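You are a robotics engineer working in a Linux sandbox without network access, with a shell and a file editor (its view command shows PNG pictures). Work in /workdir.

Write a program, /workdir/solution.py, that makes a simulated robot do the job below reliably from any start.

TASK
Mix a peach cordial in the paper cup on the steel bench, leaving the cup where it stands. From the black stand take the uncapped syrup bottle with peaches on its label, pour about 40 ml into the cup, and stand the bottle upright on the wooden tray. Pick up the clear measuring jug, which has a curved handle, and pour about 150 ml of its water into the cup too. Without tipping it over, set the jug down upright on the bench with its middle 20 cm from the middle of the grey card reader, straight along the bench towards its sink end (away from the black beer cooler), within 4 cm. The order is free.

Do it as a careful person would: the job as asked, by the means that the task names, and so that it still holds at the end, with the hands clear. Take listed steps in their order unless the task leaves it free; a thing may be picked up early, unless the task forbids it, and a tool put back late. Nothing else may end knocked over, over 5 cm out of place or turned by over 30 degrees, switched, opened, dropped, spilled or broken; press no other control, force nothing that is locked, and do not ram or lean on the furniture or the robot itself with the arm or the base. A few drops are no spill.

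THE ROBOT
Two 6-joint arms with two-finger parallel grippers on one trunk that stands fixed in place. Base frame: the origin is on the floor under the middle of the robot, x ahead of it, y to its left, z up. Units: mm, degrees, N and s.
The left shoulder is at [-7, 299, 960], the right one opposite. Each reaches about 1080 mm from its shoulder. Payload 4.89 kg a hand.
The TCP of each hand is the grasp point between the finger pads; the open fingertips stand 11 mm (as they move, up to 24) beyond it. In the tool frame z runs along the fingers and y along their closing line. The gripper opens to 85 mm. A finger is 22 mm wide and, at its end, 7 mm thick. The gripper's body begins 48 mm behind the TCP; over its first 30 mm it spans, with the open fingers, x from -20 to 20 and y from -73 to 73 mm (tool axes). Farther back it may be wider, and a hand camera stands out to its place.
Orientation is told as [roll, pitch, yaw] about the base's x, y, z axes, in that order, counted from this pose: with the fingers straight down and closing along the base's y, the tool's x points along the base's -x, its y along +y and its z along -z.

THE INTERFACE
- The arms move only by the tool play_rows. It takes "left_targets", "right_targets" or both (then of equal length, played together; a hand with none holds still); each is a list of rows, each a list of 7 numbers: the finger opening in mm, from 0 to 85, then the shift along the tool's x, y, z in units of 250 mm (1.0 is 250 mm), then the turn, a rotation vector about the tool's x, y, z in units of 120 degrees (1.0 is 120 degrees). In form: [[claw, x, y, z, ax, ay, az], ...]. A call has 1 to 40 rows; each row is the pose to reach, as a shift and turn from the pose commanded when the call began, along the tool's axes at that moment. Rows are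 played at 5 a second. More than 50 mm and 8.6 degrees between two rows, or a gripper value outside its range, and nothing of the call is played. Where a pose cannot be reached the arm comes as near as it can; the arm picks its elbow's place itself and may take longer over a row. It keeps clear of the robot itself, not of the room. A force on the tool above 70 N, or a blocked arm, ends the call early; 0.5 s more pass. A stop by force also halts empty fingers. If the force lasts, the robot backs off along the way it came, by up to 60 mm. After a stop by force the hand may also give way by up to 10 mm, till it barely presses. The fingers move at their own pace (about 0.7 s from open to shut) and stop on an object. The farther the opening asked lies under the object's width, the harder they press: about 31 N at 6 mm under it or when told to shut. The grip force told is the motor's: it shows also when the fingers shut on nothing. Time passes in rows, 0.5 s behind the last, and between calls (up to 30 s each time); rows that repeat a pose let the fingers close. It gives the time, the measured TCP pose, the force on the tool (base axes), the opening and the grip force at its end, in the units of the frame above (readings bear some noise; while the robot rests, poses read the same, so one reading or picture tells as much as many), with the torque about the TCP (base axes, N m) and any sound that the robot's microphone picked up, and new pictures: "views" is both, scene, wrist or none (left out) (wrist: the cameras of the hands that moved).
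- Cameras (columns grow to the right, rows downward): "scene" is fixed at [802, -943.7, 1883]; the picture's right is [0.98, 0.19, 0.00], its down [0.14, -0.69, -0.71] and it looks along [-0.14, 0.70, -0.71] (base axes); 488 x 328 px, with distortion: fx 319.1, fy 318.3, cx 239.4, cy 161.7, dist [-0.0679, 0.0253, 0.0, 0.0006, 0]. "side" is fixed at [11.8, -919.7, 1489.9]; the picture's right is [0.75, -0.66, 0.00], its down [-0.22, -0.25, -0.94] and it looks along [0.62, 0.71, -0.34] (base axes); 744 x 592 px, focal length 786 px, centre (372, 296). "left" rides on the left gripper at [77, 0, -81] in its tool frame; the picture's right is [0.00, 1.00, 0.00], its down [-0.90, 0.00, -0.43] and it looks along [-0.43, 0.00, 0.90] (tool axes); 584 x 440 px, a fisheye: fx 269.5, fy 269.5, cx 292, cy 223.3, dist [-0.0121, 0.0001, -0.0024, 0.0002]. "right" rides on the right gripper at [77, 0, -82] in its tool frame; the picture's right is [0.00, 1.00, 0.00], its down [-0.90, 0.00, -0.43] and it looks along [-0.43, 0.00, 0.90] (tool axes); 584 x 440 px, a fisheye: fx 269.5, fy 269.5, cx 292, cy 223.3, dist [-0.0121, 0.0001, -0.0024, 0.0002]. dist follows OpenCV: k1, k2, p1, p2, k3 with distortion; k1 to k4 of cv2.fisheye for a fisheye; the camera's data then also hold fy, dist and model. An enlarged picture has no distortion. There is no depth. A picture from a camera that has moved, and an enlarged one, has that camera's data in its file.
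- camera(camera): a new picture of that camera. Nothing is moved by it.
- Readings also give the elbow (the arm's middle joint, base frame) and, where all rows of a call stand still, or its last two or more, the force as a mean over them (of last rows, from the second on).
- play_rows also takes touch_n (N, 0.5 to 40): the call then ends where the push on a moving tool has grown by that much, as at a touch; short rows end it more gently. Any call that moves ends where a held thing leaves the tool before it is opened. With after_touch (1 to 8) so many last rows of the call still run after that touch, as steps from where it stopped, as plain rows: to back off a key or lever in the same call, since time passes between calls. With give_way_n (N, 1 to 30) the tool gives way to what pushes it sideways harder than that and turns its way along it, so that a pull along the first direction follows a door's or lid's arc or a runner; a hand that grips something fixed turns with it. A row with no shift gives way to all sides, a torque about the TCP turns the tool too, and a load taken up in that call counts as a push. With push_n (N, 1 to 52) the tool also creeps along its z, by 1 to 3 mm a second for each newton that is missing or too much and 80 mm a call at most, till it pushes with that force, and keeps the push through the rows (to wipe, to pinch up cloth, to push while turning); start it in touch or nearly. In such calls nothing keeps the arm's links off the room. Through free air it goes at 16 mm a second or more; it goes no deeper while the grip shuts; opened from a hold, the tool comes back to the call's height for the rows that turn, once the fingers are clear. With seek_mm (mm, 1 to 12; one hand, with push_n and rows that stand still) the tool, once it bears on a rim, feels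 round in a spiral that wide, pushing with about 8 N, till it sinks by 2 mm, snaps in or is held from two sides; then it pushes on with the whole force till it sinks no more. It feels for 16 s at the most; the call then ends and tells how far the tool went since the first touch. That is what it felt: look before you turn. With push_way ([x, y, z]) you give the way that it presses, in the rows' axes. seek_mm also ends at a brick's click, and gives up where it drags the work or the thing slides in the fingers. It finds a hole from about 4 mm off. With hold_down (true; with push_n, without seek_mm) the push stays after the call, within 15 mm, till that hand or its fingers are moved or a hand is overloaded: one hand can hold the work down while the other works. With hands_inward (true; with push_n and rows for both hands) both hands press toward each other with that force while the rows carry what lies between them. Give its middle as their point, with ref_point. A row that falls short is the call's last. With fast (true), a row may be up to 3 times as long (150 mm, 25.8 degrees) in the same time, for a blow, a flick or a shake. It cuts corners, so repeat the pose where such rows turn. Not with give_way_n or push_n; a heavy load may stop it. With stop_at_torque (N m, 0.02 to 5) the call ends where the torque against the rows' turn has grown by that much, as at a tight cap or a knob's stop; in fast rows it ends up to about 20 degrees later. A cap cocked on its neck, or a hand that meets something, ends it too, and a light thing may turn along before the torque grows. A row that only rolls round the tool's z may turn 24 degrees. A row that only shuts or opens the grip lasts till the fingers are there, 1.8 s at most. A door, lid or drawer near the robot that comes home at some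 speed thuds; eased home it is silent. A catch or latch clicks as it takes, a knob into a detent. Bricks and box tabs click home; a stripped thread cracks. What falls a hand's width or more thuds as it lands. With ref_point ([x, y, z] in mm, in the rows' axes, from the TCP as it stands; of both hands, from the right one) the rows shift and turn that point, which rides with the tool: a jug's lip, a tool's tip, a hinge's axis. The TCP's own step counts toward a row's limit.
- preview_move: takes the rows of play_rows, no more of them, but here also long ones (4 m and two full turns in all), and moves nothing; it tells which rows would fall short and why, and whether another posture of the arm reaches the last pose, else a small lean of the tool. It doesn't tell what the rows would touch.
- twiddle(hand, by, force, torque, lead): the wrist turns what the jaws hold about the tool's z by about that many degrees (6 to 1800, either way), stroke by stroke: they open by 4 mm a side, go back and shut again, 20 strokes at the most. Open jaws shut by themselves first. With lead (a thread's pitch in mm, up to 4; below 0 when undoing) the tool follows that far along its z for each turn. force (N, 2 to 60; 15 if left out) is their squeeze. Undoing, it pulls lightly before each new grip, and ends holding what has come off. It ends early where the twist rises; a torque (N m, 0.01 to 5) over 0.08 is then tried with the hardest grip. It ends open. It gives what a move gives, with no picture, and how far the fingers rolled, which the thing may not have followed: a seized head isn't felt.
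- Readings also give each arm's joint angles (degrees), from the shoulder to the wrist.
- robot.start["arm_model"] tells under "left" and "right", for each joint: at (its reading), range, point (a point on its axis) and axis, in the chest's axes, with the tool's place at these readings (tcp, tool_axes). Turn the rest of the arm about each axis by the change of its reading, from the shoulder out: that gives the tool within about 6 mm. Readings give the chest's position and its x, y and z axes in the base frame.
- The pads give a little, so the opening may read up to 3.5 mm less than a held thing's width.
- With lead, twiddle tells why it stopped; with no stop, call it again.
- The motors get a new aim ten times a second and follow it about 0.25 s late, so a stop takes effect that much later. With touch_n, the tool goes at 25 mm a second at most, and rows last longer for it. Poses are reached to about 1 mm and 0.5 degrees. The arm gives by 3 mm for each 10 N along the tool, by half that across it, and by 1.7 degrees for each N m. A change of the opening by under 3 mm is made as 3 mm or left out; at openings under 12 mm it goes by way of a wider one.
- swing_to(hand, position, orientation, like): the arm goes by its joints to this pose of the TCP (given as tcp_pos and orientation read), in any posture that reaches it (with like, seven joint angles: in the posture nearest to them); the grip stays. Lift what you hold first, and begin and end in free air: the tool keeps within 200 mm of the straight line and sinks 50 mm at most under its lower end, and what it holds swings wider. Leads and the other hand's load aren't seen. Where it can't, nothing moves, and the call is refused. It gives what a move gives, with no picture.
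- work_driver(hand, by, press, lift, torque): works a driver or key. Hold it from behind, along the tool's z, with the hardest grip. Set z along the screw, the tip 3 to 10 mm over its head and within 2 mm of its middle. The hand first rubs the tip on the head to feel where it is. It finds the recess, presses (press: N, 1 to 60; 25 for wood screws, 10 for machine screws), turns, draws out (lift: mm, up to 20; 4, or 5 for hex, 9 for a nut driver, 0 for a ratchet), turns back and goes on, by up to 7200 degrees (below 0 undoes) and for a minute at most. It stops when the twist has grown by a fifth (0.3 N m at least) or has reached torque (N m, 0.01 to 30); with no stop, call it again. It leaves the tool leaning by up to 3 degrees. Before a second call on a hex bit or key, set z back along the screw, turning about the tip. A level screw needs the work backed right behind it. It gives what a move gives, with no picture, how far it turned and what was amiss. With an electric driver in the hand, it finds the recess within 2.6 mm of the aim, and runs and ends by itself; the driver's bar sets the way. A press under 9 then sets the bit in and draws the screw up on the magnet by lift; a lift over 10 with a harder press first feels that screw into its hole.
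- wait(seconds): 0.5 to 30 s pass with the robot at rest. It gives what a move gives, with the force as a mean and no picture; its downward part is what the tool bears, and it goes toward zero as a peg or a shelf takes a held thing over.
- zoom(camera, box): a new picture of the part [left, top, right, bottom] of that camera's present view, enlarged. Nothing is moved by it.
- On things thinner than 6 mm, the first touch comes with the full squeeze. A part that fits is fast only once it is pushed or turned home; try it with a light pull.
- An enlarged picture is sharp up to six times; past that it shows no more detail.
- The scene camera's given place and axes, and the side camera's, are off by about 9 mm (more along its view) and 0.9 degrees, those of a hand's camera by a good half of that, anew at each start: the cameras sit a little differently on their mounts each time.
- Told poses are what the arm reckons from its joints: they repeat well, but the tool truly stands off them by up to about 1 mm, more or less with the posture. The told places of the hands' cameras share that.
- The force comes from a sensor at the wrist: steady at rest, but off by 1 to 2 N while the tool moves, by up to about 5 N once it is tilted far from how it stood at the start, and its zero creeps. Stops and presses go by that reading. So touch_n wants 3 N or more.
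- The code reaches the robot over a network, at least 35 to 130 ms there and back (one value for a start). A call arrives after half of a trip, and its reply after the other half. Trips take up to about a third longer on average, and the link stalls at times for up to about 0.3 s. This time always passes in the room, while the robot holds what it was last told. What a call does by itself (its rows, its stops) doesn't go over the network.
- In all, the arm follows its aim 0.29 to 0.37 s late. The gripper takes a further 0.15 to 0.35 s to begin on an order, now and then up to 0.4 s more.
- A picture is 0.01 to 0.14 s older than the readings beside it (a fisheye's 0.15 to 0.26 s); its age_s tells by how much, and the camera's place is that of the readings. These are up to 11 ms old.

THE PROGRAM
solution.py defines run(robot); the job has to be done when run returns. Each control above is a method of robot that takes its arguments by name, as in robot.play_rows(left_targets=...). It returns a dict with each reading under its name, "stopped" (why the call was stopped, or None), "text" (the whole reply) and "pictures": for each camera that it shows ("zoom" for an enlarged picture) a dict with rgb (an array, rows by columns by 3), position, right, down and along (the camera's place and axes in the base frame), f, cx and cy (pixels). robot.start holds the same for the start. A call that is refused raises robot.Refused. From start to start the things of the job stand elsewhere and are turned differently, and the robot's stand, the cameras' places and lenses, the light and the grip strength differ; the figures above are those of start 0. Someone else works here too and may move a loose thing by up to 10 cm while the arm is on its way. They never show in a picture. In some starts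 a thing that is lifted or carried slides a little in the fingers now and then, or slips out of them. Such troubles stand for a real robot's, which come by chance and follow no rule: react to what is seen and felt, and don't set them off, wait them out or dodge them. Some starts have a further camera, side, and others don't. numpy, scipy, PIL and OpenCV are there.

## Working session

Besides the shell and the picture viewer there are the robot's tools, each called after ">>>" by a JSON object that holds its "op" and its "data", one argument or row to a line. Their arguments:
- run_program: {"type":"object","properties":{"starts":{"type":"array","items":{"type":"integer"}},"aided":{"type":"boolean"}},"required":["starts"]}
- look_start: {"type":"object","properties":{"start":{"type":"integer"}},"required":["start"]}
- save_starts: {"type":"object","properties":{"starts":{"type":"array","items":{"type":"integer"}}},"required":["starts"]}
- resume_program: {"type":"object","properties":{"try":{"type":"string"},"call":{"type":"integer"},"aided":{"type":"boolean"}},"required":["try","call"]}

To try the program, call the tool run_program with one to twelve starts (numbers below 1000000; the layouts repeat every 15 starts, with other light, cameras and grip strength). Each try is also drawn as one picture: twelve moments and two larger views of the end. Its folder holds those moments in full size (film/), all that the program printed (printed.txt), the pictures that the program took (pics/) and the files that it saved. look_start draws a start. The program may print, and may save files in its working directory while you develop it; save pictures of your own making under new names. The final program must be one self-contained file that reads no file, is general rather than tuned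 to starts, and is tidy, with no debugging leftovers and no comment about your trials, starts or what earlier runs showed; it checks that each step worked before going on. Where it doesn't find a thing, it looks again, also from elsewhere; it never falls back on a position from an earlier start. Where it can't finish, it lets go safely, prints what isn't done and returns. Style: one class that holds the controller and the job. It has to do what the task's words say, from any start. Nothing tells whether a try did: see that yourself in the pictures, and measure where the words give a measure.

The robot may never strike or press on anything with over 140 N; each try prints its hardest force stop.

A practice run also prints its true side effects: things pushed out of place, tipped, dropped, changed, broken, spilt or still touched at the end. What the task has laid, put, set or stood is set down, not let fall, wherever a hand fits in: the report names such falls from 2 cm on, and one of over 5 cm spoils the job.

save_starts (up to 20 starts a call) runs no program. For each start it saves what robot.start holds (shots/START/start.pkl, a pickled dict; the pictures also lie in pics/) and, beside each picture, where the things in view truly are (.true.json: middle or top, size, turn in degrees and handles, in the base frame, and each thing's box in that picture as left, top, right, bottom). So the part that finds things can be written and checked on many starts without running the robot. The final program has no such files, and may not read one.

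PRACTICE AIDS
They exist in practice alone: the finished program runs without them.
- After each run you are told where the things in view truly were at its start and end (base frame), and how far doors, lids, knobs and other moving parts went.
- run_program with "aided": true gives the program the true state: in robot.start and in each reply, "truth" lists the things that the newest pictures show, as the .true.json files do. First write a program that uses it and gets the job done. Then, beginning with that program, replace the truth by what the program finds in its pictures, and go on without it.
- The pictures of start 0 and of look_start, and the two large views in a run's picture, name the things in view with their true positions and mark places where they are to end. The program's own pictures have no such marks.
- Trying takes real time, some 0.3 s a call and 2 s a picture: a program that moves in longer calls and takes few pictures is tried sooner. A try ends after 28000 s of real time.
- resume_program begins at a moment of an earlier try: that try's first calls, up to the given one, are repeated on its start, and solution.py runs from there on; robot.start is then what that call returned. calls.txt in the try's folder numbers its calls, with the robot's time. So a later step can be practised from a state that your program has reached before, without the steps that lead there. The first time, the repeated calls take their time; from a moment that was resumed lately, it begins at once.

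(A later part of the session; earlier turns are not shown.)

```bash
cd /workdir && cat src/e_job.py
```

```text
    # ---- Picking up and setting down

    def room_for(self, grip, pose):
        """The least gap of the open hand on its way to or from a thing at pose; less near the joints' limits."""
        stops = way_in(grip, tool_for(grip, pose))
        joints = inverse_path(grip.hand, [stops[0], *lines(stops, 45), shifted(stops[-1], LIFT * UP)], grip.wrist)
        if np.isnan(joints).any():
            return -math.inf
        leeway = min(np.abs(joints[:, :, None] - JOINT_RANGE).min(), np.abs(joints[:, 4]).min() - 5)
        gaps = self.clearances(grip.hand, joints, opening=grip.opening, touching=(grip.thing,),
                               other=parked_body(OTHER[grip.hand]))
        return min(gaps.min(), 2.5 * leeway)

    def grasps(self, grips, pose):
        """The grips that have room at a thing, the best first: a merit, the grip and the thing's pose for it."""
        poses = [pose] if grips[0].thing == "jug" else [(pose[0], turn(UP, yaw)) for yaw in range(-120, 121, 10)]
        found = []
        for rank, grip in enumerate(grips):
            for turned, joints in zip(poses, joints_for(grip, poses)):
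                way = abs(bearing(turned[1][:, 0])) / 2 if grip.aims is None else joint_way(joints, grip.aims)
                room = self.room_for(grip, turned) if way < math.inf else 0
                if room > 9:
                    found.append((min(room, 45) - 0.12 * way - 2 * rank + self.whim(), grip, turned))
        return sorted(found, key=lambda grasp: -grasp[0])

    def pick(self, grips):
        """Takes a thing with the best of the grips and lifts it a little."""
        name, hand = grips[0].thing, grips[0].hand

        def choose():
            for _, grip, pose in self.grasps(grips, self.things[name]):
                return grip, pose, way_in(grip, tool_for(grip, pose))[0]
            raise RuntimeError(f"there is no room to take the {name}")

        self.park(OTHER[hand])
        grip, pose, ready = choose()
        self.inspect(hand, name, grip.wrist, inverse(hand, [ready], grip.wrist)[0])
        grip, pose, ready = choose()
        self.travel(hand, ready, grip.wrist, grip.opening)
        for station in range(len(grip.stations)):
            if name == "bottle" or station == 0:
                self.confirm(hand, name)
            pose = self.things[name] if name == "jug" else (self.things[name][0], pose[1])
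            if station == len(grip.stations) - 1:
                self.reaching[hand] = grip
            self.follow(hand, line(self.pose(hand), way_in(grip, tool_for(grip, pose))[station + 1], 15), touch_n=6)
        tare = self.bearing_force(hand)
        self.set_fingers(hand, 0)
        del self.reaching[hand], self.things[name]
        load = self.held[hand] = SimpleNamespace(**vars(grip), as_gripped=grip.in_tool, slip=np.zeros(6), weight=0.0)
        first = SLIPS[name].first
        load.seen_off = first[self.slip_scores(hand, first).argmax()] * [1, 1, 1, 0, 0, 0]
        if not self.has_hold(hand):
            raise RuntimeError(f"the {hand} hand has missed the {name}")
        self.follow(hand, line(self.pose(hand), shifted(self.pose(hand), LIFT * UP), 8))
        load.weight = self.check_load(hand, tare + 1.5) - tare

    def slip_scores(self, hand, changes):
        """How well the hand's own camera bears out each of the slips of its load."""
        load = self.held[hand]
        scores = {"bottle": outline_scores, "jug": rim_scores}[load.thing]
        return scores(self.look(hand), *slipped(compose(self.pose(hand), load.as_gripped), load.hinge, changes))

    def track(self, hand):
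        """Tells whether the load has slipped in the fingers since the last look, and allows for that."""
        load, rule = self.held[hand], SLIPS[self.held[hand].thing]
        scores = self.slip_scores(hand, load.seen_off + rule.later)
        best = np.argmax(scores - 0.004 * np.abs(rule.later[:, 2] - load.slip[2]))
        changed = (np.abs(rule.later[best] - load.slip) > rule.changes) & (scores[best] > rule.least)
        if self.pouring and changed[3:].any():
            raise RuntimeError(f"the {load.thing} has turned in the fingers")
        load.slip = np.where(changed, rule.later[best], load.slip)
        places, axes = slipped(load.as_gripped, load.hinge, load.slip[None])
        load.in_tool = places[0], axes[0]
        return changed.any()

    def can_stand(self, hand):
        """Whether the load hangs just above a free spot of the bench, the stand or the tray."""
        (place, axes), spheres = self.load_pose(hand), LOAD_SPHERES[self.held[hand].thing]
        foot = standing(place, lift=self.floor(place) - BENCH_TOP)[0]
        under = box_distance(self.in_room(foot - 99 * UP), [FURNITURE["bench"], FURNITURE["stand"]])
        free = self.room_gaps(foot + spheres[:, :3] @ axes.T, spheres[:, 3]).min() > -8
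        return free and under < -40 and place[2] - foot[2] < LIFT + 15

    def check_load(self, hand, least_force=-math.inf):
        """Returns the downward force of the upright load. A small slip is made up for, a big one ends in a set-down."""
        load, force, (place, axes) = self.held[hand], self.bearing_force(hand), self.load_pose(hand)
        if not self.has_hold(hand):
            raise RuntimeError(f"the {hand} hand has lost the {load.thing}")
        changed = self.track(hand)
        give_up = (load.slip[2] < -18 or force < least_force) and self.can_stand(hand)
        if changed:
            upright = self.load_pose(hand)[0] if give_up else place, axes
            self.play(hand, line(self.pose(hand), tool_for(load, upright), 8), touch_n=10)
        if give_up:
            self.set_down(hand)
            raise RuntimeError(f"the {load.thing} has slipped in the {hand} hand")
        return force

    def carry(self, hand, path):
        """Takes the load gently through the poses, and checks on it time and again."""
        load, force, alarms = self.held[hand], self.bearing_force(hand), 0
        planned = load.slip
        while path:
            piece = [tool_for(load, pose) for pose in path[:8]]
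            if np.abs(load.slip - planned).max() > 6 and self.path_clearance(hand, piece, load.wrist, grip=load) < 0:
                raise RuntimeError(f"the {load.thing} has slipped too far for this way")
            stopped = self.play(hand, lines([self.pose(hand)] + piece, 25), touch_n=4)
            force = self.check_load(hand, force - 2.2)
            alarms += bool(stopped)
            if alarms > 3:
                raise RuntimeError(f"the {hand} arm {stopped}")
            here = self.load_pose(hand)
            done = np.argmin([np.linalg.norm(p - here[0]) + 4 * angle_between(r, here[1]) for p, r in path[:8]])
            path = path[done:] if stopped else path[8:]

    def spots(self, grip, choices):
        """Those of the choices (cost, pose) at which a grip has room to set its thing down, the room counted in."""
        found = []
        for (cost, pose), joints in zip(choices, joints_for(grip, [pose for _, pose in choices])):
            room = self.clearances(grip.hand, joints, grip, other=None, touching=(grip.thing,))[0]
            room = min(room, self.room_for(grip, pose)) if room > 10 else 0
            if room > 10:
                found.append((cost - min(room, 45) + self.whim(), pose))
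        return found

    def put(self, hand, choices):
        """Carries the load to the best of the choices (cost, pose) and stands it there."""
        grip, start = self.held[hand], self.load_pose(hand)
        self.park(OTHER[hand])
        ways = [joint_way(self.joints(hand), [joints]) for joints in joints_for(grip, [pose for _, pose in choices])]
        choices = [(cost + 0.1 * way, pose) for (cost, pose), way in zip(choices, ways) if way < math.inf]
        spots = sorted(self.spots(grip, choices), key=lambda spot: spot[0]) if choices else []
        for margin, (_, pose) in itertools.product(CARRY_MARGINS, spots[:12:3]):
            path = self.carry_path(grip, start, shifted(pose, LIFT * UP), margin)
            if path:
                self.carry(hand, path)
                return self.set_down(hand)
        self.unfit.add(grip.kind)
        raise RuntimeError(f"there is no way to set the {grip.thing} down")

    def set_down(self, hand):
        """Lowers the load till its weight is taken off the hand, and lets go."""
        place, hanging = self.load_pose(hand)[0], self.bearing_force(hand)
        lowest = shifted(self.pose(hand), (self.floor(place) - place[2] + self.held[hand].slip[2] - 12) * UP)
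        for _ in range(8):
            height = self.pose(hand)[0][2]
            touched = self.play(hand, line(self.pose(hand), lowest, 3), touch_n=4)
            if not touched or hanging - self.bearing_force(hand) > 2 or height - self.pose(hand)[0][2] < 1.5:
                break
        self.release(hand)

    def release(self, hand):
        """Opens the hand and draws it back from what it holds, has lost or was reaching for."""
        if hand in self.held:
            place, axes = self.load_pose(hand)
            grip = self.reaching[hand] = self.held.pop(hand)
            self.things[grip.thing] = standing(place, bearing(axes[:, 0]), self.floor(place) - BENCH_TOP)
        grip = self.reaching[hand]
        self.set_fingers(hand, grip.opening)
        if self.width(hand) < grip.opening - 4:
            raise RuntimeError(f"the {hand} hand doesn't open")
        stops = way_in(grip, self.pose(hand))[::-1]
        del self.reaching[hand]
        if self.path_clearance(hand, lines(stops), grip.wrist, touching=(grip.thing,)) < 5:
            stops = stops[:2]
        self.follow(hand, lines(stops, 12))

    def spare_places(self, name, grips=()):
        """Choices (cost, pose) to stand a thing on a free spot of the bench; with grips, where one has room for it."""
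        here = self.things[name] if name in self.things else self.load_pose(*self.held)
        places = level_grid((90, 620, -800, -70), BENCH_TOP, 45).reshape(-1, 3) @ self.room[1].T + self.room[0]
        gaps = self.room_gaps(places + 20 * UP, JUG_RADIUS, touching=(name,))
        costs = 0.06 * np.linalg.norm(places - here[0], axis=1) - 0.4 * np.minimum(gaps, 70)
        choices = []
        for i in [i for i in np.argsort(costs) if gaps[i] > 15][:50]:
            for yaw in range(0, 360, 20):
                pose = standing(places[i], yaw)
                if yaw == 0 or name == "jug":
                    merits = [merit for merit, _, _ in self.grasps(grips, pose)] if grips else [0]
                choices += [(costs[i] - merit, pose) for merit in merits[:1]]
        return choices

    def put_aside(self, hand, grips=()):
        """Stands the load on the bench, if it can be where one of the grips has room for it."""
        name = self.held[hand].thing
        anywhere = [(cost + 100, pose) for cost, pose in self.spare_places(name)]
        self.put(hand, anywhere + (self.spare_places(name, grips) if grips else []))

    def fetch(self, grips, helpers, aims, moves=2):
        """Gets a thing into one of the grips, to be taken to one of the poses that aims(grip) gives.

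        Where none of these grips has room at the thing, the helpers move it first, so many times at the most.
        """
        name = grips[0].thing
        grips = [grip for grip in grips if grip.kind not in self.unfit] or grips
        grips = [aimed(grip, poses) for grip, poses in zip(grips, map(aims, grips)) if poses]
        if not grips:
            raise RuntimeError(f"there is no room for the {name} where it should go")
        for hand, load in list(self.held.items()):
            self.check_load(hand)
            if any(load.kind == grip.kind and joint_way(self.joints(hand), grip.aims) < math.inf for grip in grips):
                return
            self.put_aside(hand, grips)
        if moves and not self.grasps(grips, self.things[name]):
            choices = self.spare_places(name, grips)
            self.fetch(helpers, helpers, lambda helper: [pose for _, pose in self.spots(helper, choices)], moves - 1)
            self.put(helpers[0].hand, choices)
        self.pick(grips)

    # ---- Pouring

    def plan_pours(self, grip):
        """Ways to pour, the best first: the heading, the vessel's turn about its axis, the pose to watch from."""
        name, cup = grip.thing, self.things["cup"]
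        tilts = np.linspace(0, POURING[name].most, 22)
        pours = []
        for way, spin in itertools.product(range(0, 360, 10), (90, -90) if name == "bottle" else (180,)):
            q = inverse_path("right", [tool_for(grip, pour_pose(name, cup, way, spin, tilt)) for tilt in tilts], grip.wrist)
            if not np.isnan(q).any():
                gap = min(self.clearances("right", q, grip, other=None, touching=("cup", name)).min(),
                          self.clearances("right", q, grip, other=None, touching=(name,)).min() + 15)
                if gap > 20:
                    pours.append((min(gap, 35) + 0.1 * min(q[:, 2].min(), 40), way, spin, q))
        slant, target = (25, cup[0] + 30 * UP) if name == "bottle" else (34, cup[0] + 55 * UP)
        eyes = [target + far * (turn(heading(side + 90), slant) @ UP)
                for side in range(0, 360, 15) for far in (340, 420, 500) for _ in range(8)]
        watches = [camera_pose(eye, target, 45 * i) for i, eye in enumerate(eyes)]
        joints = inverse("left", watches, 1)
        gaps = self.clearances("left", joints, opening=85, other=None, touching=(name,))
        free = np.flatnonzero(gaps > 20)
        if not len(free):
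            return []
        eyes = np.array(eyes)[free]
        watching = arm_spheres("left", joints[free], finger_spheres(85))
        wall = target - 28 * unit((eyes - target) * [1, 1, 0])
        sights = wall[:, None] + (eyes - wall)[:, None] * np.linspace(0.1, 1, 20)[:, None]
        plans = []
        for merit, way, spin, q in pours:
            centres, radii = arm_spheres("right", q, np.vstack([finger_spheres(grip.widths[1]), load_spheres(grip)]))
            apart = np.min([gaps_between(*watching, part[None], radii) for part in centres[::2]], axis=0) - 10
            seen = np.min([gaps_between(sights, np.zeros(20), part[None], radii) for part in centres[-7:]], axis=0)
            totals = merit + np.minimum(np.minimum(gaps[free], apart), 45) + 0.7 * np.minimum(seen, 25)
            totals = np.where((apart > 12) & (seen > 6), totals - 0.05 * np.linalg.norm(eyes - target, axis=1), -99)
            if totals.max() > -99:
                plans.append(SimpleNamespace(merit=totals.max(), way=way, spin=spin, watch=watches[free[totals.argmax()]],
                                             start=pour_pose(name, cup, way, spin, 0), dry_light=None))
        return sorted(plans, key=lambda plan: -plan.merit)

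    def bring_to_cup(self):
        """Carries the vessel up to the cup and sets the left hand to watch."""
        grip = self.held["right"]
        self.inspect("left", "cup")
        self.park("left")
        here = self.load_pose("right")
        plans = [plan for plan in self.plan_pours(grip)
                 if joint_way(self.joints("right"), joints_for(grip, [plan.start])) < math.inf]
        plans.sort(key=lambda plan: 0.1 * np.linalg.norm(plan.start[0] - here[0]) - plan.merit + self.whim())
        for margin, plan in itertools.product(CARRY_MARGINS, plans[:4]):
            path = self.carry_path(grip, here, plan.start, margin)
            if path:
                break
        else:
            self.unfit.add(grip.kind)
            raise RuntimeError(f"there is no way to pour from the {grip.thing}")
        self.carry("right", path)
        self.travel("left", plan.watch)
        self.confirm("left", "cup")
        self.pouring = plan

    def tilt_to(self, tilt):
        grip, pouring = self.held["right"], self.pouring
        now = math.degrees(math.acos(min(compose(self.aim["right"], grip.in_tool)[1][2, 2], 1.0)))
        tilts = np.linspace(now, tilt, int(abs(tilt - now) / 4) + 2)[1:]
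        poses = [tool_for(grip, pour_pose(grip.thing, self.things["cup"], pouring.way, pouring.spin, t)) for t in tilts]
        self.follow("right", lines([self.aim["right"]] + poses, 30), fine=True)

    def read_cup(self):
        """The ml in the cup, or None if there is something in it whose level can't be made out."""
        name, view = self.held["right"].thing, self.look("left", self.things["cup"][0] + 80 * UP, 85)
        cup, score = fit_cup(view, self.things["cup"], (4, 2))
        if score < SIGHTS["cup"].near:
            raise RuntimeError("the cup isn't where it was")
        wall = far_wall(view, cup)
        level, clear = cup_level(wall, self.level, POURING[name].edge)
        if self.level == CUP_FLOOR and clear < 0.7:
            if self.pouring.dry_light is None:
                self.pouring.dry_light = floor_light(wall)
            if floor_light(wall) > self.pouring.dry_light - 0.14:
                return 0.0
        if clear < 0.5:
            return None
        self.level = max(level, CUP_FLOOR + 1)
        if name == "bottle":
            self.syrup = cup_volume(self.level)
        return cup_volume(self.level)

    def sip(self, rule, tilt, goal):
        """Pours for a while from the tilt on, ever slower towards the goal, and returns the tilt to go on from."""
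        readings = []
        for _ in range(40):
            self.tilt_to(tilt)
            if not readings:
                self.track("right")
            volume = self.read_cup()
            if volume is None:
                return tilt
            readings.append((self.state["clock"], volume))
            (then, earlier), now = readings[-3:][0], readings[-1][0]
            rate = max(volume - earlier, 0) / max(now - then, 1)
            if volume + 2 * rate > goal or (tilt == rule.most and rate < 0.3):
                break
            step = (goal - volume - 3 * rate) / rule.ml_per_degree
            tilt = min(tilt + np.clip(step, 0.3 if rate < rule.trickle else -0.2, rule.step), rule.most)
        return tilt - 1.2

    def pour(self, goal):
        """Pours from the vessel in the right hand till the cup holds the goal; unread, only a few short sips."""
        self.bring_to_cup()
        load, rule = self.held["right"], POURING[self.held["right"].thing]
        tilt, unread_sips = rule.dry[0] - rule.dry[1] * load.weight, 0
        for _ in range(10):
            self.tilt_to(max(tilt - 8, 1))
            self.rest(2.0)
            volume = self.read_cup()
            unread_sips = unread_sips - 1 if volume is None else 3
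            if unread_sips < 0:
                raise RuntimeError("the level in the cup can't be read")
            if volume is not None and volume > goal - rule.slack:
                return self.stop_pouring()
            tilt = self.sip(rule, tilt, goal)
        raise RuntimeError(f"the {load.thing} gives no more")

    def stop_pouring(self):
        try:
            self.tilt_to(0.0)
        finally:
            self.pouring = None

    # ---- The job

    def get_ready(self):
        for hand in OTHER:
            place, axes = start = self.pose(hand)
            back = (np.array([min(place[0], 300), place[1], max(place[2], 1300)]), axes)
            self.follow(hand, lines([start, back, PARKING[hand]], 35), 85)

    def pour_starts(self, grip):
        plans = self.plan_pours(grip)
        return [plan.start for plan in plans if plan.merit > plans[0].merit - 12]

    def add_syrup(self):
        self.fetch([BODY_GRIP], NECK_GRIPS, self.pour_starts)
        self.pour(SYRUP_ML)

    def add_water(self):
        self.fetch(HANDLE_GRIPS, HANDLE_GRIPS, self.pour_starts)
        self.pour(self.syrup + WATER_ML)

    def stand(self, grips, helpers, choices, is_there):
        """Stands a thing at one of the choices (cost, pose) unless it is there, and checks that it then is."""
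        if self.held or not is_there():
            self.fetch(grips, helpers, lambda grip: [pose for _, pose in self.spots(grip, choices())])
            self.put("right", choices())
            if not is_there():
                raise RuntimeError(f"the {grips[0].thing} stands off its place")

    def stand_bottle_on_tray(self):
        def choices():
            middle, axes = self.things["tray"]
            offsets = [np.array([x, y, 0]) for x in (0, -45, 45) for y in (0, -25, 25)]
            return [(0.25 * np.linalg.norm(offset), standing(middle + axes @ offset, yaw, TRAY_FLOOR))
                    for offset in offsets for yaw in range(-100, 101, 10)]

        def is_there():
            self.inspect("right", "tray")
            self.inspect("right", "bottle")
            offset = compose(invert(self.things["tray"]), self.things["bottle"])[0]
            return (np.abs(offset[:2]) + BOTTLE_RADIUS + 12 < TRAY_HALF).all()

        self.stand([BODY_GRIP], NECK_GRIPS, choices, is_there)

    def jug_goal(self):
        return self.things["reader"][0] - JUG_FROM_READER * self.room[1][:, 1]

    def stand_jug_by_reader(self):
        def choices():
            offsets = [np.zeros(3)] + [15 * heading(way) for way in range(0, 360, 60)]
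            return [(np.linalg.norm(offset), standing(self.jug_goal() + offset - JUG_MIDDLE * heading(yaw), yaw))
                    for offset in offsets for yaw in range(0, 360, 10)]

        def is_there():
            self.inspect("right", "reader")
            self.inspect("right", "jug")
            place, axes = self.things["jug"]
            return np.linalg.norm((place + JUG_MIDDLE * axes[:, 0] - self.jug_goal())[:2]) < 26

        self.stand(HANDLE_GRIPS, HANDLE_GRIPS, choices, is_there)

    def clear_hands(self):
        for hand in OTHER:
            self.park(hand)

    def recover(self, afresh):
        """Gets the hands clear of what they have missed or lost; afresh, also of what they still hold."""
        for hand in OTHER:
            if hand in self.reaching or (hand in self.held and not self.has_hold(hand)):
                self.release(hand)
        if self.pouring and "right" in self.held:
            self.stop_pouring()
        self.pouring = None
        for hand in list(self.held) * afresh:
            self.put_aside(hand)

    def attempt(self, step):
        """Tries a step several times and tells whether it worked."""
        self.unfit = set()
        for self.setbacks in range(9):
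            try:
                if self.setbacks:
                    self.recover(afresh=self.setbacks % 4 == 0)
                step()
                return True
            except (RuntimeError, self.robot.Refused) as trouble:
                print(f"{step.__name__.replace('_', ' ')}: {trouble}")
        return False

    def run(self):
        steps = [self.add_syrup, self.stand_bottle_on_tray, self.add_water, self.stand_jug_by_reader, self.clear_hands]
        undone = list(steps)
        if self.attempt(self.get_ready) and self.attempt(self.survey):
            for step in steps:
                if self.attempt(step):
                    undone.remove(step)
                elif not self.attempt(self.let_go):
                    break
        if undone:
            print("Not done: " + ", ".join(step.__name__.replace("_", " ") for step in undone))
        else:
            print(f"Done: {self.syrup:.0f} ml of syrup and {cup_volume(self.level) - self.syrup:.0f} ml of water.")

    def let_go(self):
        for hand in list(self.held):
            if self.setbacks and not self.pouring and self.can_stand(hand):
                self.set_down(hand)
        self.recover(afresh=True)
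        self.clear_hands()


def run(robot):
    Cordial(robot).run()
```

```bash
cd /workdir && cat src/a_geom.py
```

```text
"""Mixes a peach cordial: syrup from the bottle and water from the jug go into the paper cup.

The right hand pours while the left hand's camera reads the level in the cup. Every move is
checked beforehand against a model of the room and of the things found on the bench.
Units are mm, ml, degrees and N; a pose is (position, axes) in the base frame.
"""
import functools
import itertools
import math
import warnings
from types import SimpleNamespace

import cv2
import numpy as np
from scipy import ndimage
from scipy.optimize import least_squares, minimize
from scipy.sparse.csgraph import dijkstra
from scipy.spatial.distance import cdist
from scipy.spatial.transform import Rotation

UP = np.array([0.0, 0.0, 1.0])
FINGERS_DOWN = np.diag([-1.0, 1.0, -1.0])
OTHER = {"left": "right", "right": "left"}

# The arms: link lengths, joint ranges and the hand camera's mount.
SHOULDER = np.array([60.0, -420.0, 960.0])
UPPER_ARM, FOREARM, WRIST_SIDE, WRIST_STEP, TOOL_LENGTH = 425.0, 392.0, 134.0, 100.0, 242.0
JOINT_RANGE = np.array([[-167, 167], [-92, 109], [12, 160], [-62, 269], [-167, 167], [-171, 171.0]])
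MIRROR = {"left": np.array([1.0, -1.0, 1.0]), "right": np.ones(3)}
CAMERA_PLACE = np.array([77.0, 0.0, -81.5])
CAMERA_AXES = np.array([[0.0, -0.9025, -0.4308], [1.0, 0.0, 0.0], [0.0, -0.4308, 0.9025]])

# The furniture as boxes (x0, x1, y0, y1, z0, z1), from the bench's front corner at the cooler end.
BENCH_TOP = 900.0
FURNITURE = {
    "bench": (0, 720, -1500, 0, 0, 900),
    "stand": (235, 760, 95, 580, 0, 900),
    "wall": (710, 920, -1520, 880, 0, 2500),
    "stop cock": (660, 740, -175, -105, 900, 1090),
    "shelf": (482, 740, -1520, -337, 1392, 1425),
    "glasses": (530, 740, -1520, -350, 1425, 1620),
    "bracket": (520, 740, -475, -440, 1335, 1400),
    "bracket foot": (600, 740, -475, -440, 1225, 1400),
    "cooler": (248, 740, 208, 580, 900, 1850),
    "cooler handle": (380, 505, 180, 210, 1130, 1220),
    "bottles": (318, 680, 102, 185, 900, 1230),
    "beer glass": (248, 308, 131, 191, 900, 1060),
    "taps": (105, 250, 260, 500, 1150, 1490),
    "drip tray": (80, 250, 220, 500, 900, 1075),
    "keg": (-180, 235, -5, 580, 0, 900),
    "counter": (-880, 740, 580, 1180, 0, 1500),
    "plate": (35, 245, -1015, -805, 900, 925),
    "sponge": (350, 740, -1520, -920, 900, 955),
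    "spray": (595, 740, -1040, -915, 900, 1180),
    "grill": (400, 740, -1520, -1140, 900, 1120),
    "bottle cap": (560, 615, -115, -62, 900, 930),
}
NEAREST_ROOM = (np.array([250.0, 140.0, 0.0]), np.eye(3))
TRUNK = [(-130, 180, -510, 510, 0, 805), (-135, -50, -45, 65, 0, 1900)]

# The things, each in its own frame: z up from its foot, the jug's x towards its handle.
CUP_HEIGHT, CUP_RADIUS, CUP_ROLL = 112.0, 44.7, 1.6
CUP_FLOOR, CUP_FLOOR_BORE, CUP_TOP_BORE = 2.5, 29.1, 42.0
WALL_HEIGHTS = np.arange(-6, 102, 0.25)
JUG_HEIGHT, JUG_RADIUS, JUG_RIM, JUG_SPOUT, JUG_HANDLE, JUG_MIDDLE = 145.0, 59.5, 58.5, 71.0, 94.5, 7.0
BOTTLE_HEIGHT, BOTTLE_RADIUS, NECK_RADIUS, STRIPE_HEIGHT = 316.0, 38.0, 14.5, 288.0
BOTTLE_PROFILE = [(188, 203, 215.5, 230, 242, 274, 316), (38, 35.6, 30, 21, 17.2, 14.5, 12.8)]
READER_HALF, TRAY_HALF, TRAY_FLOOR = (88.0, 41.0), (174.0, 129.0), 9.0

SYRUP_ML, WATER_ML, JUG_FROM_READER = 40.0, 150.0, 200.0
LIFT, CARRY_MARGINS = 30.0, (26, 16, 9)


def unit(v):
    v = np.asarray(v, float)
    return v / np.linalg.norm(v, axis=-1, keepdims=True)


def turn(axis, degrees):
    return Rotation.from_rotvec(unit(axis) * math.radians(degrees)).as_matrix()


def heading(degrees):
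    return np.array([math.cos(math.radians(degrees)), math.sin(math.radians(degrees)), 0.0])


def bearing(v):
    return math.degrees(math.atan2(v[1], v[0]))


def wrap(degrees):
    return (degrees + 180.0) % 360.0 - 180.0


def axes_along(z, x):
    """Axes with the given z and an x as near as can be to the given one."""
    z = unit(z)
    x = unit(x - z * np.dot(x, z))
    return np.column_stack([x, np.cross(z, x), z])


def angle_between(a, b):
    return math.degrees(Rotation.from_matrix(a.T @ b).magnitude())


def compose(a, b):
    return a[0] + a[1] @ b[0], a[1] @ b[1]


def invert(a):
    return -a[1].T @ a[0], a[1].T


def shifted(pose, by):
    return pose[0] + by, pose[1]


def line(a, b, mm=20.0, degrees=6.0):
    """Evenly spaced poses after a, up to and including b."""
    spin = Rotation.from_matrix(a[1].T @ b[1]).as_rotvec()
    n = math.ceil(max(1, np.linalg.norm(b[0] - a[0]) / mm, math.degrees(np.linalg.norm(spin)) / degrees))
    parts = np.arange(1, n + 1) / n
    turns = Rotation.from_rotvec(np.outer(parts, spin)).as_matrix()
    return [(a[0] + (b[0] - a[0]) * s, a[1] @ r) for s, r in zip(parts, turns)]


def lines(poses, mm=20.0):
    """Evenly spaced poses from each of the poses to the next."""
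    return [pose for a, b in zip(poses, poses[1:]) for pose in line(a, b, mm)]


def camera_pose(eye, target, roll):
    """The tool pose that has its camera at eye, and the target in view well clear of the fingers."""
    along = unit(target - eye)
    down = turn(along, roll) @ axes_along(along, UP + [0.01, 0, 0])[:, 0]
    axes = np.column_stack([np.cross(down, along), down, along]) @ turn([-1, 0, 0], 6) @ CAMERA_AXES.T
    return eye - axes @ CAMERA_PLACE, axes


def rowdot(a, b):
    return np.sum(a * b, axis=-1)


def forward(hand, joints):
    """TCP positions, tool axes and the arm's corner points for an array of joint angles."""
    q = np.radians(np.atleast_2d(joints))[:, :, None]
    zero = np.zeros_like(q[:, 0])
    ahead = np.hstack([np.cos(q[:, 0]), np.sin(q[:, 0]), zero])
    side = np.cross(UP, ahead)
    pitch = q[:, 1] + q[:, 2] - q[:, 3]
    step = ahead * np.cos(pitch) - UP * np.sin(pitch)
    z = side * np.cos(q[:, 4]) - np.cross(step, side) * np.sin(q[:, 4])
    x = -step * np.cos(q[:, 5]) - np.cross(z, step) * np.sin(q[:, 5])
    elbow = SHOULDER + UPPER_ARM * (ahead * np.sin(q[:, 1]) + UP * np.cos(q[:, 1]))
    wrist = elbow + FOREARM * (ahead * np.sin(q[:, 1] + q[:, 2]) + UP * np.cos(q[:, 1] + q[:, 2]))
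    beside = WRIST_SIDE * side
    centre = wrist + beside + WRIST_STEP * step
    m = MIRROR[hand]
    corners = np.stack([SHOULDER + beside, elbow + beside, elbow, wrist, wrist + beside, centre], 1) * m
    x, z = x * m, z * m
    return corners[:, -1] + TOOL_LENGTH * z, np.stack([x, np.cross(z, x), z], 2), corners


def inverse(hand, poses, wrist):
    """Joint angles for each pose, NaN where it is out of reach; wrist is the fifth joint's sign."""
    m = MIRROR[hand]
    axes = np.array([pose[1] for pose in poses])
    x, z = axes[:, :, 0] * m, axes[:, :, 2] * m
    centre = np.array([pose[0] for pose in poses]) * m - TOOL_LENGTH * z - SHOULDER
    out = np.hypot(centre[:, 0], centre[:, 1])
    q1 = np.arctan2(centre[:, 1], centre[:, 0]) - np.arcsin(WRIST_SIDE / np.maximum(out, 200))
    ahead = np.column_stack([np.cos(q1), np.sin(q1), 0 * q1])
    side = np.cross(UP, ahead)
    q5 = wrist * np.arccos(np.clip(rowdot(z, side), -1, 1))
    pitch = np.arctan2(-wrist * rowdot(z, ahead), -wrist * z[:, 2])
    step = ahead * np.cos(pitch)[:, None] - np.outer(np.sin(pitch), UP)
    q6 = np.arctan2(-rowdot(x, np.cross(z, step)), -rowdot(x, step))
    far = rowdot(centre - WRIST_STEP * step, ahead)
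    high = centre[:, 2] - WRIST_STEP * step[:, 2]
    bend = np.clip((far ** 2 + high ** 2 - UPPER_ARM ** 2 - FOREARM ** 2) / (2 * UPPER_ARM * FOREARM), -1, 1)
    q3 = np.arccos(bend)
    q2 = np.arctan2(far, high) - np.arctan2(FOREARM * np.sin(q3), UPPER_ARM + FOREARM * bend)
    q = np.degrees(np.column_stack([q1, q2, q3, q2 + q3 - pitch, q5, q6]))
    q[:, 3] = (q[:, 3] + 76) % 360 - 76
    within = ((q >= JOINT_RANGE[:, 0]) & (q <= JOINT_RANGE[:, 1])).all(axis=1)
    q[~within | (out < 200)] = np.nan
    return q


def inverse_path(hand, poses, wrist):
    """Like inverse, but also NaN where a joint would have to jump between two poses."""
    q = inverse(hand, poses, wrist)
    q[1:][np.abs(np.diff(q, axis=0)).max(axis=1) > 25] = np.nan
    return q


def joint_line(hand, a, b):
    """Joint angles after a, up to and including b, close enough together to be rows."""
    tcp, axes, _ = forward(hand, np.linspace(a, b, 13))
    spins = Rotation.from_matrix(axes[:-1].transpose(0, 2, 1) @ axes[1:]).magnitude()
    pace = max(np.linalg.norm(np.diff(tcp, axis=0), axis=1).max() / 40, math.degrees(spins.max()) / 7.5)
    return np.linspace(a, b, math.ceil(max(12 * pace, np.abs(b - a).max() / 9, 1)) + 1)[1:]


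def cheapest_chain(costs, strides, leg):
    """The joined legs of a cheap way from node 0 to node 1, or None; leg(a, b) is None where it is barred.

    Steps within the nodes' strides are tried first, as they are seldom barred; then corners are cut.
    """
    leg = functools.cache(leg)
    weights = costs * (1 + (costs / (strides[:, None] + strides)) ** 2)
    for _ in range(120):
        spent, before = dijkstra(weights, indices=0, return_predecessors=True)
        if spent[1] == math.inf:
            return None
        chain = [1]
        while chain[0]:
            chain.insert(0, before[chain[0]])
        barred = [(a, b) for a, b in zip(chain, chain[1:]) if leg(a, b) is None]
        if not barred:
            break
        for a, b in barred:
            weights[a, b] = weights[b, a] = math.inf
    else:
        return None
    path = []
    while len(chain) > 1:
        spent = np.cumsum([0, *costs[chain[:-1], chain[1:]]])
        skip = next(i for i in range(len(chain) - 1, 0, -1)
                    if costs[chain[0], chain[i]] <= spent[i] and leg(chain[0], chain[i]))
        path, chain = path + leg(chain[0], chain[skip]), chain[skip:]
    return path


def finger_spheres(opening):
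    half = opening / 2
    finger = [(half + 3, 12, 12), (half + 9, -8, 14), (half + 19, -28, 16), (half * 0.6 + 38, -48, 16),
              (half * 0.25 + 50, -70, 17)]
    return np.array([(0, side * y, z, r) for side in (-1, 1) for y, z, r in finger], float)


HAND_SPHERES = np.array([(0, 0, -72, 27), (0, 0, -110, 42), (0, 0, -150, 42), (0, 0, -195, 45), (0, 0, -242, 52),
                         (0, 0, -265, 45), (-43, 0, -105, 23), (82, 0, -97, 22), (55, 0, -110, 14)], float)
# Spheres along the links: first corner, second corner, part of the way, radius.
LINK_SPHERES = np.array([(0, 1, s, 60) for s in np.linspace(0.18, 1.05, 7)] + [(1, 2, s, 64) for s in (0.5, 1.05)]
                        + [(2, 3, s, 47) for s in np.linspace(0.15, 1, 8)]
                        + [(3, 4, s, 48) for s in (-0.12, 0.35, 0.7, 1.0)]
                        + [(4, 5, s, 48) for s in (-0.2, 0.5)])


def arm_spheres(hand, joints, in_tool):
    """Centres (poses by spheres by 3) and radii of spheres that cover the arm and those in its tool."""
    tcp, axes, corners = forward(hand, joints)
    a, b = corners[:, LINK_SPHERES[:, 0].astype(int)], corners[:, LINK_SPHERES[:, 1].astype(int)]
    in_tool = np.vstack([HAND_SPHERES, in_tool])
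    held = tcp[:, None] + in_tool[:, :3] @ axes.transpose(0, 2, 1)
    return np.hstack([a + (b - a) * LINK_SPHERES[:, 2:3], held]), np.r_[LINK_SPHERES[:, 3], in_tool[:, 3]]


def gaps_between(a, a_radii, b, b_radii):
    """For each pose, the least gap between two sets of spheres."""
    squares = rowdot(a, a)[:, :, None] + rowdot(b, b)[:, None] - 2 * a @ b.transpose(0, 2, 1)
    return (np.sqrt(np.maximum(squares, 0)) - a_radii[:, None] - b_radii).min(axis=(1, 2))


def own_gaps(centres, radii):
    """For each pose of an arm's spheres, the leeway of its hand, camera and fingers from its own links."""
    hand, fingers = len(LINK_SPHERES), len(LINK_SPHERES) + len(HAND_SPHERES)

    def gaps(part, links):
        return gaps_between(centres[:, part], radii[part], centres[:, :links], radii[:links])

    return np.min([gaps(slice(hand, fingers), 13) + 15, 2 * gaps(slice(fingers - 3, fingers), hand - 3) + 25,
                   2 * gaps(slice(fingers, None), hand - 3) - 45], axis=0)


def box_distance(points, boxes):
    """How far each point is from the nearest box (x0, x1, y0, y1, z0, z1); below 0 inside one."""
    boxes = np.asarray(boxes, float)
    gap = np.maximum(boxes[:, ::2] - points[..., None, :], points[..., None, :] - boxes[:, 1::2])
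    outside = np.sqrt(np.sum(np.maximum(gap, 0) ** 2, axis=-1))
    return (outside + np.minimum(gap.max(axis=-1), 0)).min(axis=-1)


def post_distance(points, place, radius, top):
    """How far each point is from an upright cylinder."""
    aside = np.hypot(points[..., 0] - place[0], points[..., 1] - place[1]) - radius
    above = points[..., 2] - top
    return np.hypot(np.maximum(aside, 0), np.maximum(above, 0)) + np.minimum(np.maximum(aside, above), 0)


def ring(count, radius, z, size):
    return [(*(radius * heading(360 * i / count))[:2], z, size) for i in range(count)]


LOAD_SPHERES = {
    "bottle": np.array(ring(6, 26, 13, 14) + [(0, 0, z, 40) for z in range(45, 200, 30)]
                       + [(0, 0, 228, 27), (0, 0, 260, 16), (0, 0, 285, 15), (0, 0, 305, 14)], float),
    "jug": np.array(ring(8, 38, 14, 15) + ring(10, 52, 137, 9) + [(0, 0, 54, 54), (0, 0, 92, 56), (-67, 0, 140, 6)]
                    + [(94, 0, z, 13) for z in (45, 70, 95, 125)], float),
}


def load_spheres(grip):
    """Spheres in the tool's frame that cover the thing in a grip, if there is one."""
    if grip is None:
        return np.zeros((0, 4))
    (place, axes), spheres = grip.in_tool, LOAD_SPHERES[grip.thing]
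    return np.column_stack([place + spheres[:, :3] @ axes.T, spheres[:, 3]])


def thing_distance(name, pose, points):
    """How far each point is from a thing that stands at pose."""
    p = (points - pose[0]) @ pose[1]
    if name == "cup":
        return post_distance(p, (0, 0), CUP_RADIUS + 1, CUP_HEIGHT)
    if name == "bottle":
        return np.minimum(post_distance(p, (0, 0), BOTTLE_RADIUS + 1, 225), post_distance(p, (0, 0), 18, BOTTLE_HEIGHT))
    if name == "jug":
        parts = [((0, 0), JUG_RADIUS + 1), ((-60, 0), 14), ((70, 0), 14), ((90, 0), 14)]
        return np.min([post_distance(p, at, radius, JUG_HEIGHT) for at, radius in parts], axis=0)
    if name == "reader":
        x, y = READER_HALF
        return box_distance(p, [(-x, x, -y, y, -50, 54)])
    x, y = TRAY_HALF
    return box_distance(p, [(-x, x, -y, 12 - y, -50, 52), (-x, x, y - 12, y, -50, 52),
                            (-x, 12 - x, -y, y, -50, 80), (x - 12, x, -y, y, -50, 80)])


def other_bottles(place):
    """Boxes for the bottles in the row on the stand, but for one that stands at the place in the room."""
    first, last, front, back, foot, top = FURNITURE["bottles"]
    parts = {"nearer": (first, place[0] - 47), "farther": (place[0] + 47, last)}
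    boxes = {}
    for side, (x0, x1) in parts.items():
        if x1 - x0 > BOTTLE_RADIUS:
            boxes[side + " bottles"] = (x0, x1, front, back, foot, top - 85)
            boxes[side + " necks"] = (x0 + 19, x1 - 19, front + 19, back - 19, foot, top)
    return boxes


def standing(place, yaw=0.0, lift=0.0):
    """The pose of a thing that stands on the bench, or that much above it."""
    return np.array([place[0], place[1], BENCH_TOP + lift]), turn(UP, yaw)


# ---- Grips and poses

def looking_down(x, y, z, yaw=0, lean=0):
    return np.array([x, y, z], float), turn(UP, yaw) @ turn([0, -1, 0], lean) @ FINGERS_DOWN


def make_grip(thing, hand, wrist, opening, widths, place, axes, stations, hinge):
    """A way to hold a thing: the tool at place and axes in the thing's frame, where it may turn about the hinge.

    The fingers come in at the opening, by way of the stations (back, up), and shut to within the widths.
    """
    return SimpleNamespace(thing=thing, hand=hand, wrist=wrist, opening=opening, widths=widths, stations=stations,
                           hinge=np.array(hinge, float), in_tool=invert((np.array(place, float), axes)),
                           kind=(thing, wrist, *axes[:, 2]), aims=None)


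def aimed(grip, poses):
    """The grip, with the joint angles at which it would have its thing at each of the poses as its aims."""
    return SimpleNamespace(**{**vars(grip), "aims": joints_for(grip, poses)})


def joint_way(joints, aims):
    """The distance to the nearest of the aims that takes neither a folded wrist nor a joint's long way round."""
    q = np.radians(np.vstack([joints, aims]))
    from_fold = np.arctan2(np.sin(q[:, 3] - q[:, 1] - q[:, 2]) * np.sin(q[:, 4]), -np.cos(q[:, 4])) % math.tau
    changes = np.abs(np.degrees(np.column_stack([q[1:] - q[0], from_fold[1:] - from_fold[0]])))
    return np.where(changes.max(axis=1) < 170, np.linalg.norm(changes[:, :6], axis=1), math.inf).min()


def joints_for(grip, poses):
    return inverse(grip.hand, [tool_for(grip, pose) for pose in poses], grip.wrist)


def neck_grip(lean):
    """From above at a slant, with the camera underneath."""
    axes = axes_along(turn([0, 1, 0], lean) @ heading(0), -UP)
    return make_grip("bottle", "left", 1, 65, (24, 38), (0, 0, 285), axes, [(130, 110), (65, 30)], (0, 0, 305))


def body_grip():
    axes = axes_along(turn([0, 1, 0], 8) @ heading(0), UP)
    return make_grip("bottle", "right", -1, 85, (66, 80), (-3, 0, 140), axes, [(135, 110), (66, 55)], (0, 0, 120))


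def handle_grip(side, wrist):
    """From the side, with one finger between the handle's bar and the jug."""
    axes = axes_along(turn(UP, 90 * side) @ turn([0, 1, 0], 30) @ heading(0), UP)
    place = [JUG_HANDLE + 1.5, 0, 80] - 7 * axes[:, 2]
    return make_grip("jug", "right", wrist, 24, (5, 17), place, axes, [(85, 90), (60, 0)], (JUG_HANDLE, 0, 80))


def tool_for(grip, pose):
    """The tool's pose when the thing in its grip is at pose."""
    return compose(pose, invert(grip.in_tool))


def slips(x=0.0, y=0.0, z=0.0, pivot=0.0, yaw=0.0):
    """All the slips in a grip (a shift and a turn, in the thing's axes) that the given values make up."""
    return np.stack(np.meshgrid(x, y, z, 0.0, pivot, yaw), -1).reshape(-1, 6)


def slipped(pose, hinge, changes):
    """The places and the axes of a held thing after each of the slips."""
    turns = Rotation.from_rotvec(changes[:, 3:], degrees=True).as_matrix()
    places = hinge + (turns @ (changes[:, :3] - hinge)[:, :, None])[:, :, 0]
    return pose[0] + places @ pose[1].T, pose[1] @ turns


def way_in(grip, tool):
    """The tool's poses at the grip's stations and, last, at the thing."""
    ahead = unit(tool[1][:, 2] * [1, 1, 0])
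    return [shifted(tool, up * UP - back * ahead) for back, up in grip.stations] + [tool]


@functools.cache
def parked_body(hand):
    centres, radii = arm_spheres(hand, inverse(hand, [PARKING[hand]], 1), finger_spheres(85))
    return centres[0], radii


def pour_pose(name, cup, way, spin, tilt):
    """The pose of a vessel that is tilted towards the heading way, with its lip over the cup."""
    axes = turn(heading(way + 90), tilt) @ turn(UP, way + spin)
    if name == "jug":
        lip, foot, short, gap = np.array([-JUG_SPOUT, 0, JUG_HEIGHT]), 52.0, 6.0, 30.0
    else:
        lip, foot, short, gap = turn(UP, -spin) @ [NECK_RADIUS - 2, 0, BOTTLE_HEIGHT], BOTTLE_RADIUS, 12.0, 24.0
    a = math.radians(tilt)
    under = lip[2] * math.cos(a) + (foot - math.hypot(*lip[:2])) * math.sin(a)
    height = max(CUP_HEIGHT + gap, under + LIFT + min(tilt, 15))
    back = short + (2.2 * max(0.0, 40 - tilt) if name == "bottle" else 0.75 * max(0.0, 55 - tilt))
    return cup[0] + height * UP - back * heading(way) - axes @ lip, axes


PARKING = {"left": looking_down(300, 250, 1330), "right": looking_down(300, -250, 1330)}
SURVEY = {"left": [(380, 200, 1330, 0, 0), (440, 90, 1300, 60, 0), (450, 120, 1330, -55, 0), (470, 20, 1340, 5, 25)],
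          "right": [(380, -300, 1330, 0, 0), (450, -200, 1300, 55, 0), (450, -420, 1300, -50, 0),
                    (470, -330, 1340, -5, 25)]}
NECK_GRIPS = [neck_grip(30), neck_grip(42), neck_grip(20)]
BODY_GRIP = body_grip()
HANDLE_GRIPS = [handle_grip(side, wrist) for wrist in (1, -1) for side in (1, -1)]

# How to look at a thing: the height of its mark, the mm to show around that, the slants to look from,
# and the least scores that count as a sighting from afar and from near by.
SIGHTS = {
    "cup": SimpleNamespace(height=65, size=85, slants=(30, 48), far=0.35, near=0.35),
    "jug": SimpleNamespace(height=140, size=100, slants=(12, 40), far=0.04, near=0.45),
    "bottle": SimpleNamespace(height=STRIPE_HEIGHT, size=35, slants=(48, 65), far=0.25, near=0.55),
    "reader": SimpleNamespace(height=30, size=115, slants=(8, 40), far=0.5, near=0.55),
    "tray": SimpleNamespace(height=30, size=330, slants=(10, 55), far=0.5, near=0.4),
}

# How to follow a thing in a grip: the slips that may stand for errors at first sight, those that may come later,
# the least score that counts, and for each part of a slip the least change that is allowed for.
SAGS = {"pivot": np.arange(-6, 2), "yaw": np.arange(-6, 6.1, 1.5)}
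SLIPS = {
    "bottle": SimpleNamespace(first=slips(np.arange(-11, 9, 0.7), np.arange(-3, 3.1, 0.75), np.arange(-4, 9)),
                              later=slips(y=(-1, 0, 1), z=np.arange(0, -60, -1.5), pivot=np.arange(-18, 19)),
                              least=0.3, changes=(99, 99, 2.5, 99, 3.5, 99)),
    "jug": SimpleNamespace(first=slips(z=np.arange(-12, 13), **SAGS), later=slips(z=np.arange(0, -45, -1), **SAGS),
                           least=0.22, changes=(99, 99, 2.5, 99, 99, 99)),
}

# How to pour: the tilt that is still dry (for no weight, and less per N), the greatest tilt, the greatest step,
# the ml still to come for each degree of a step, the least flow in ml a second, the ml that may be missing
# in the end, and the contrast of the drink's edge.
POURING = {
    "bottle": SimpleNamespace(dry=(100, 1.6), most=112, step=0.7, ml_per_degree=55, trickle=2, slack=4, edge=0.2),
    "jug": SimpleNamespace(dry=(77, 4.7), most=85, step=1.0, ml_per_degree=60, trickle=7, slack=8, edge=0.15),
}
```

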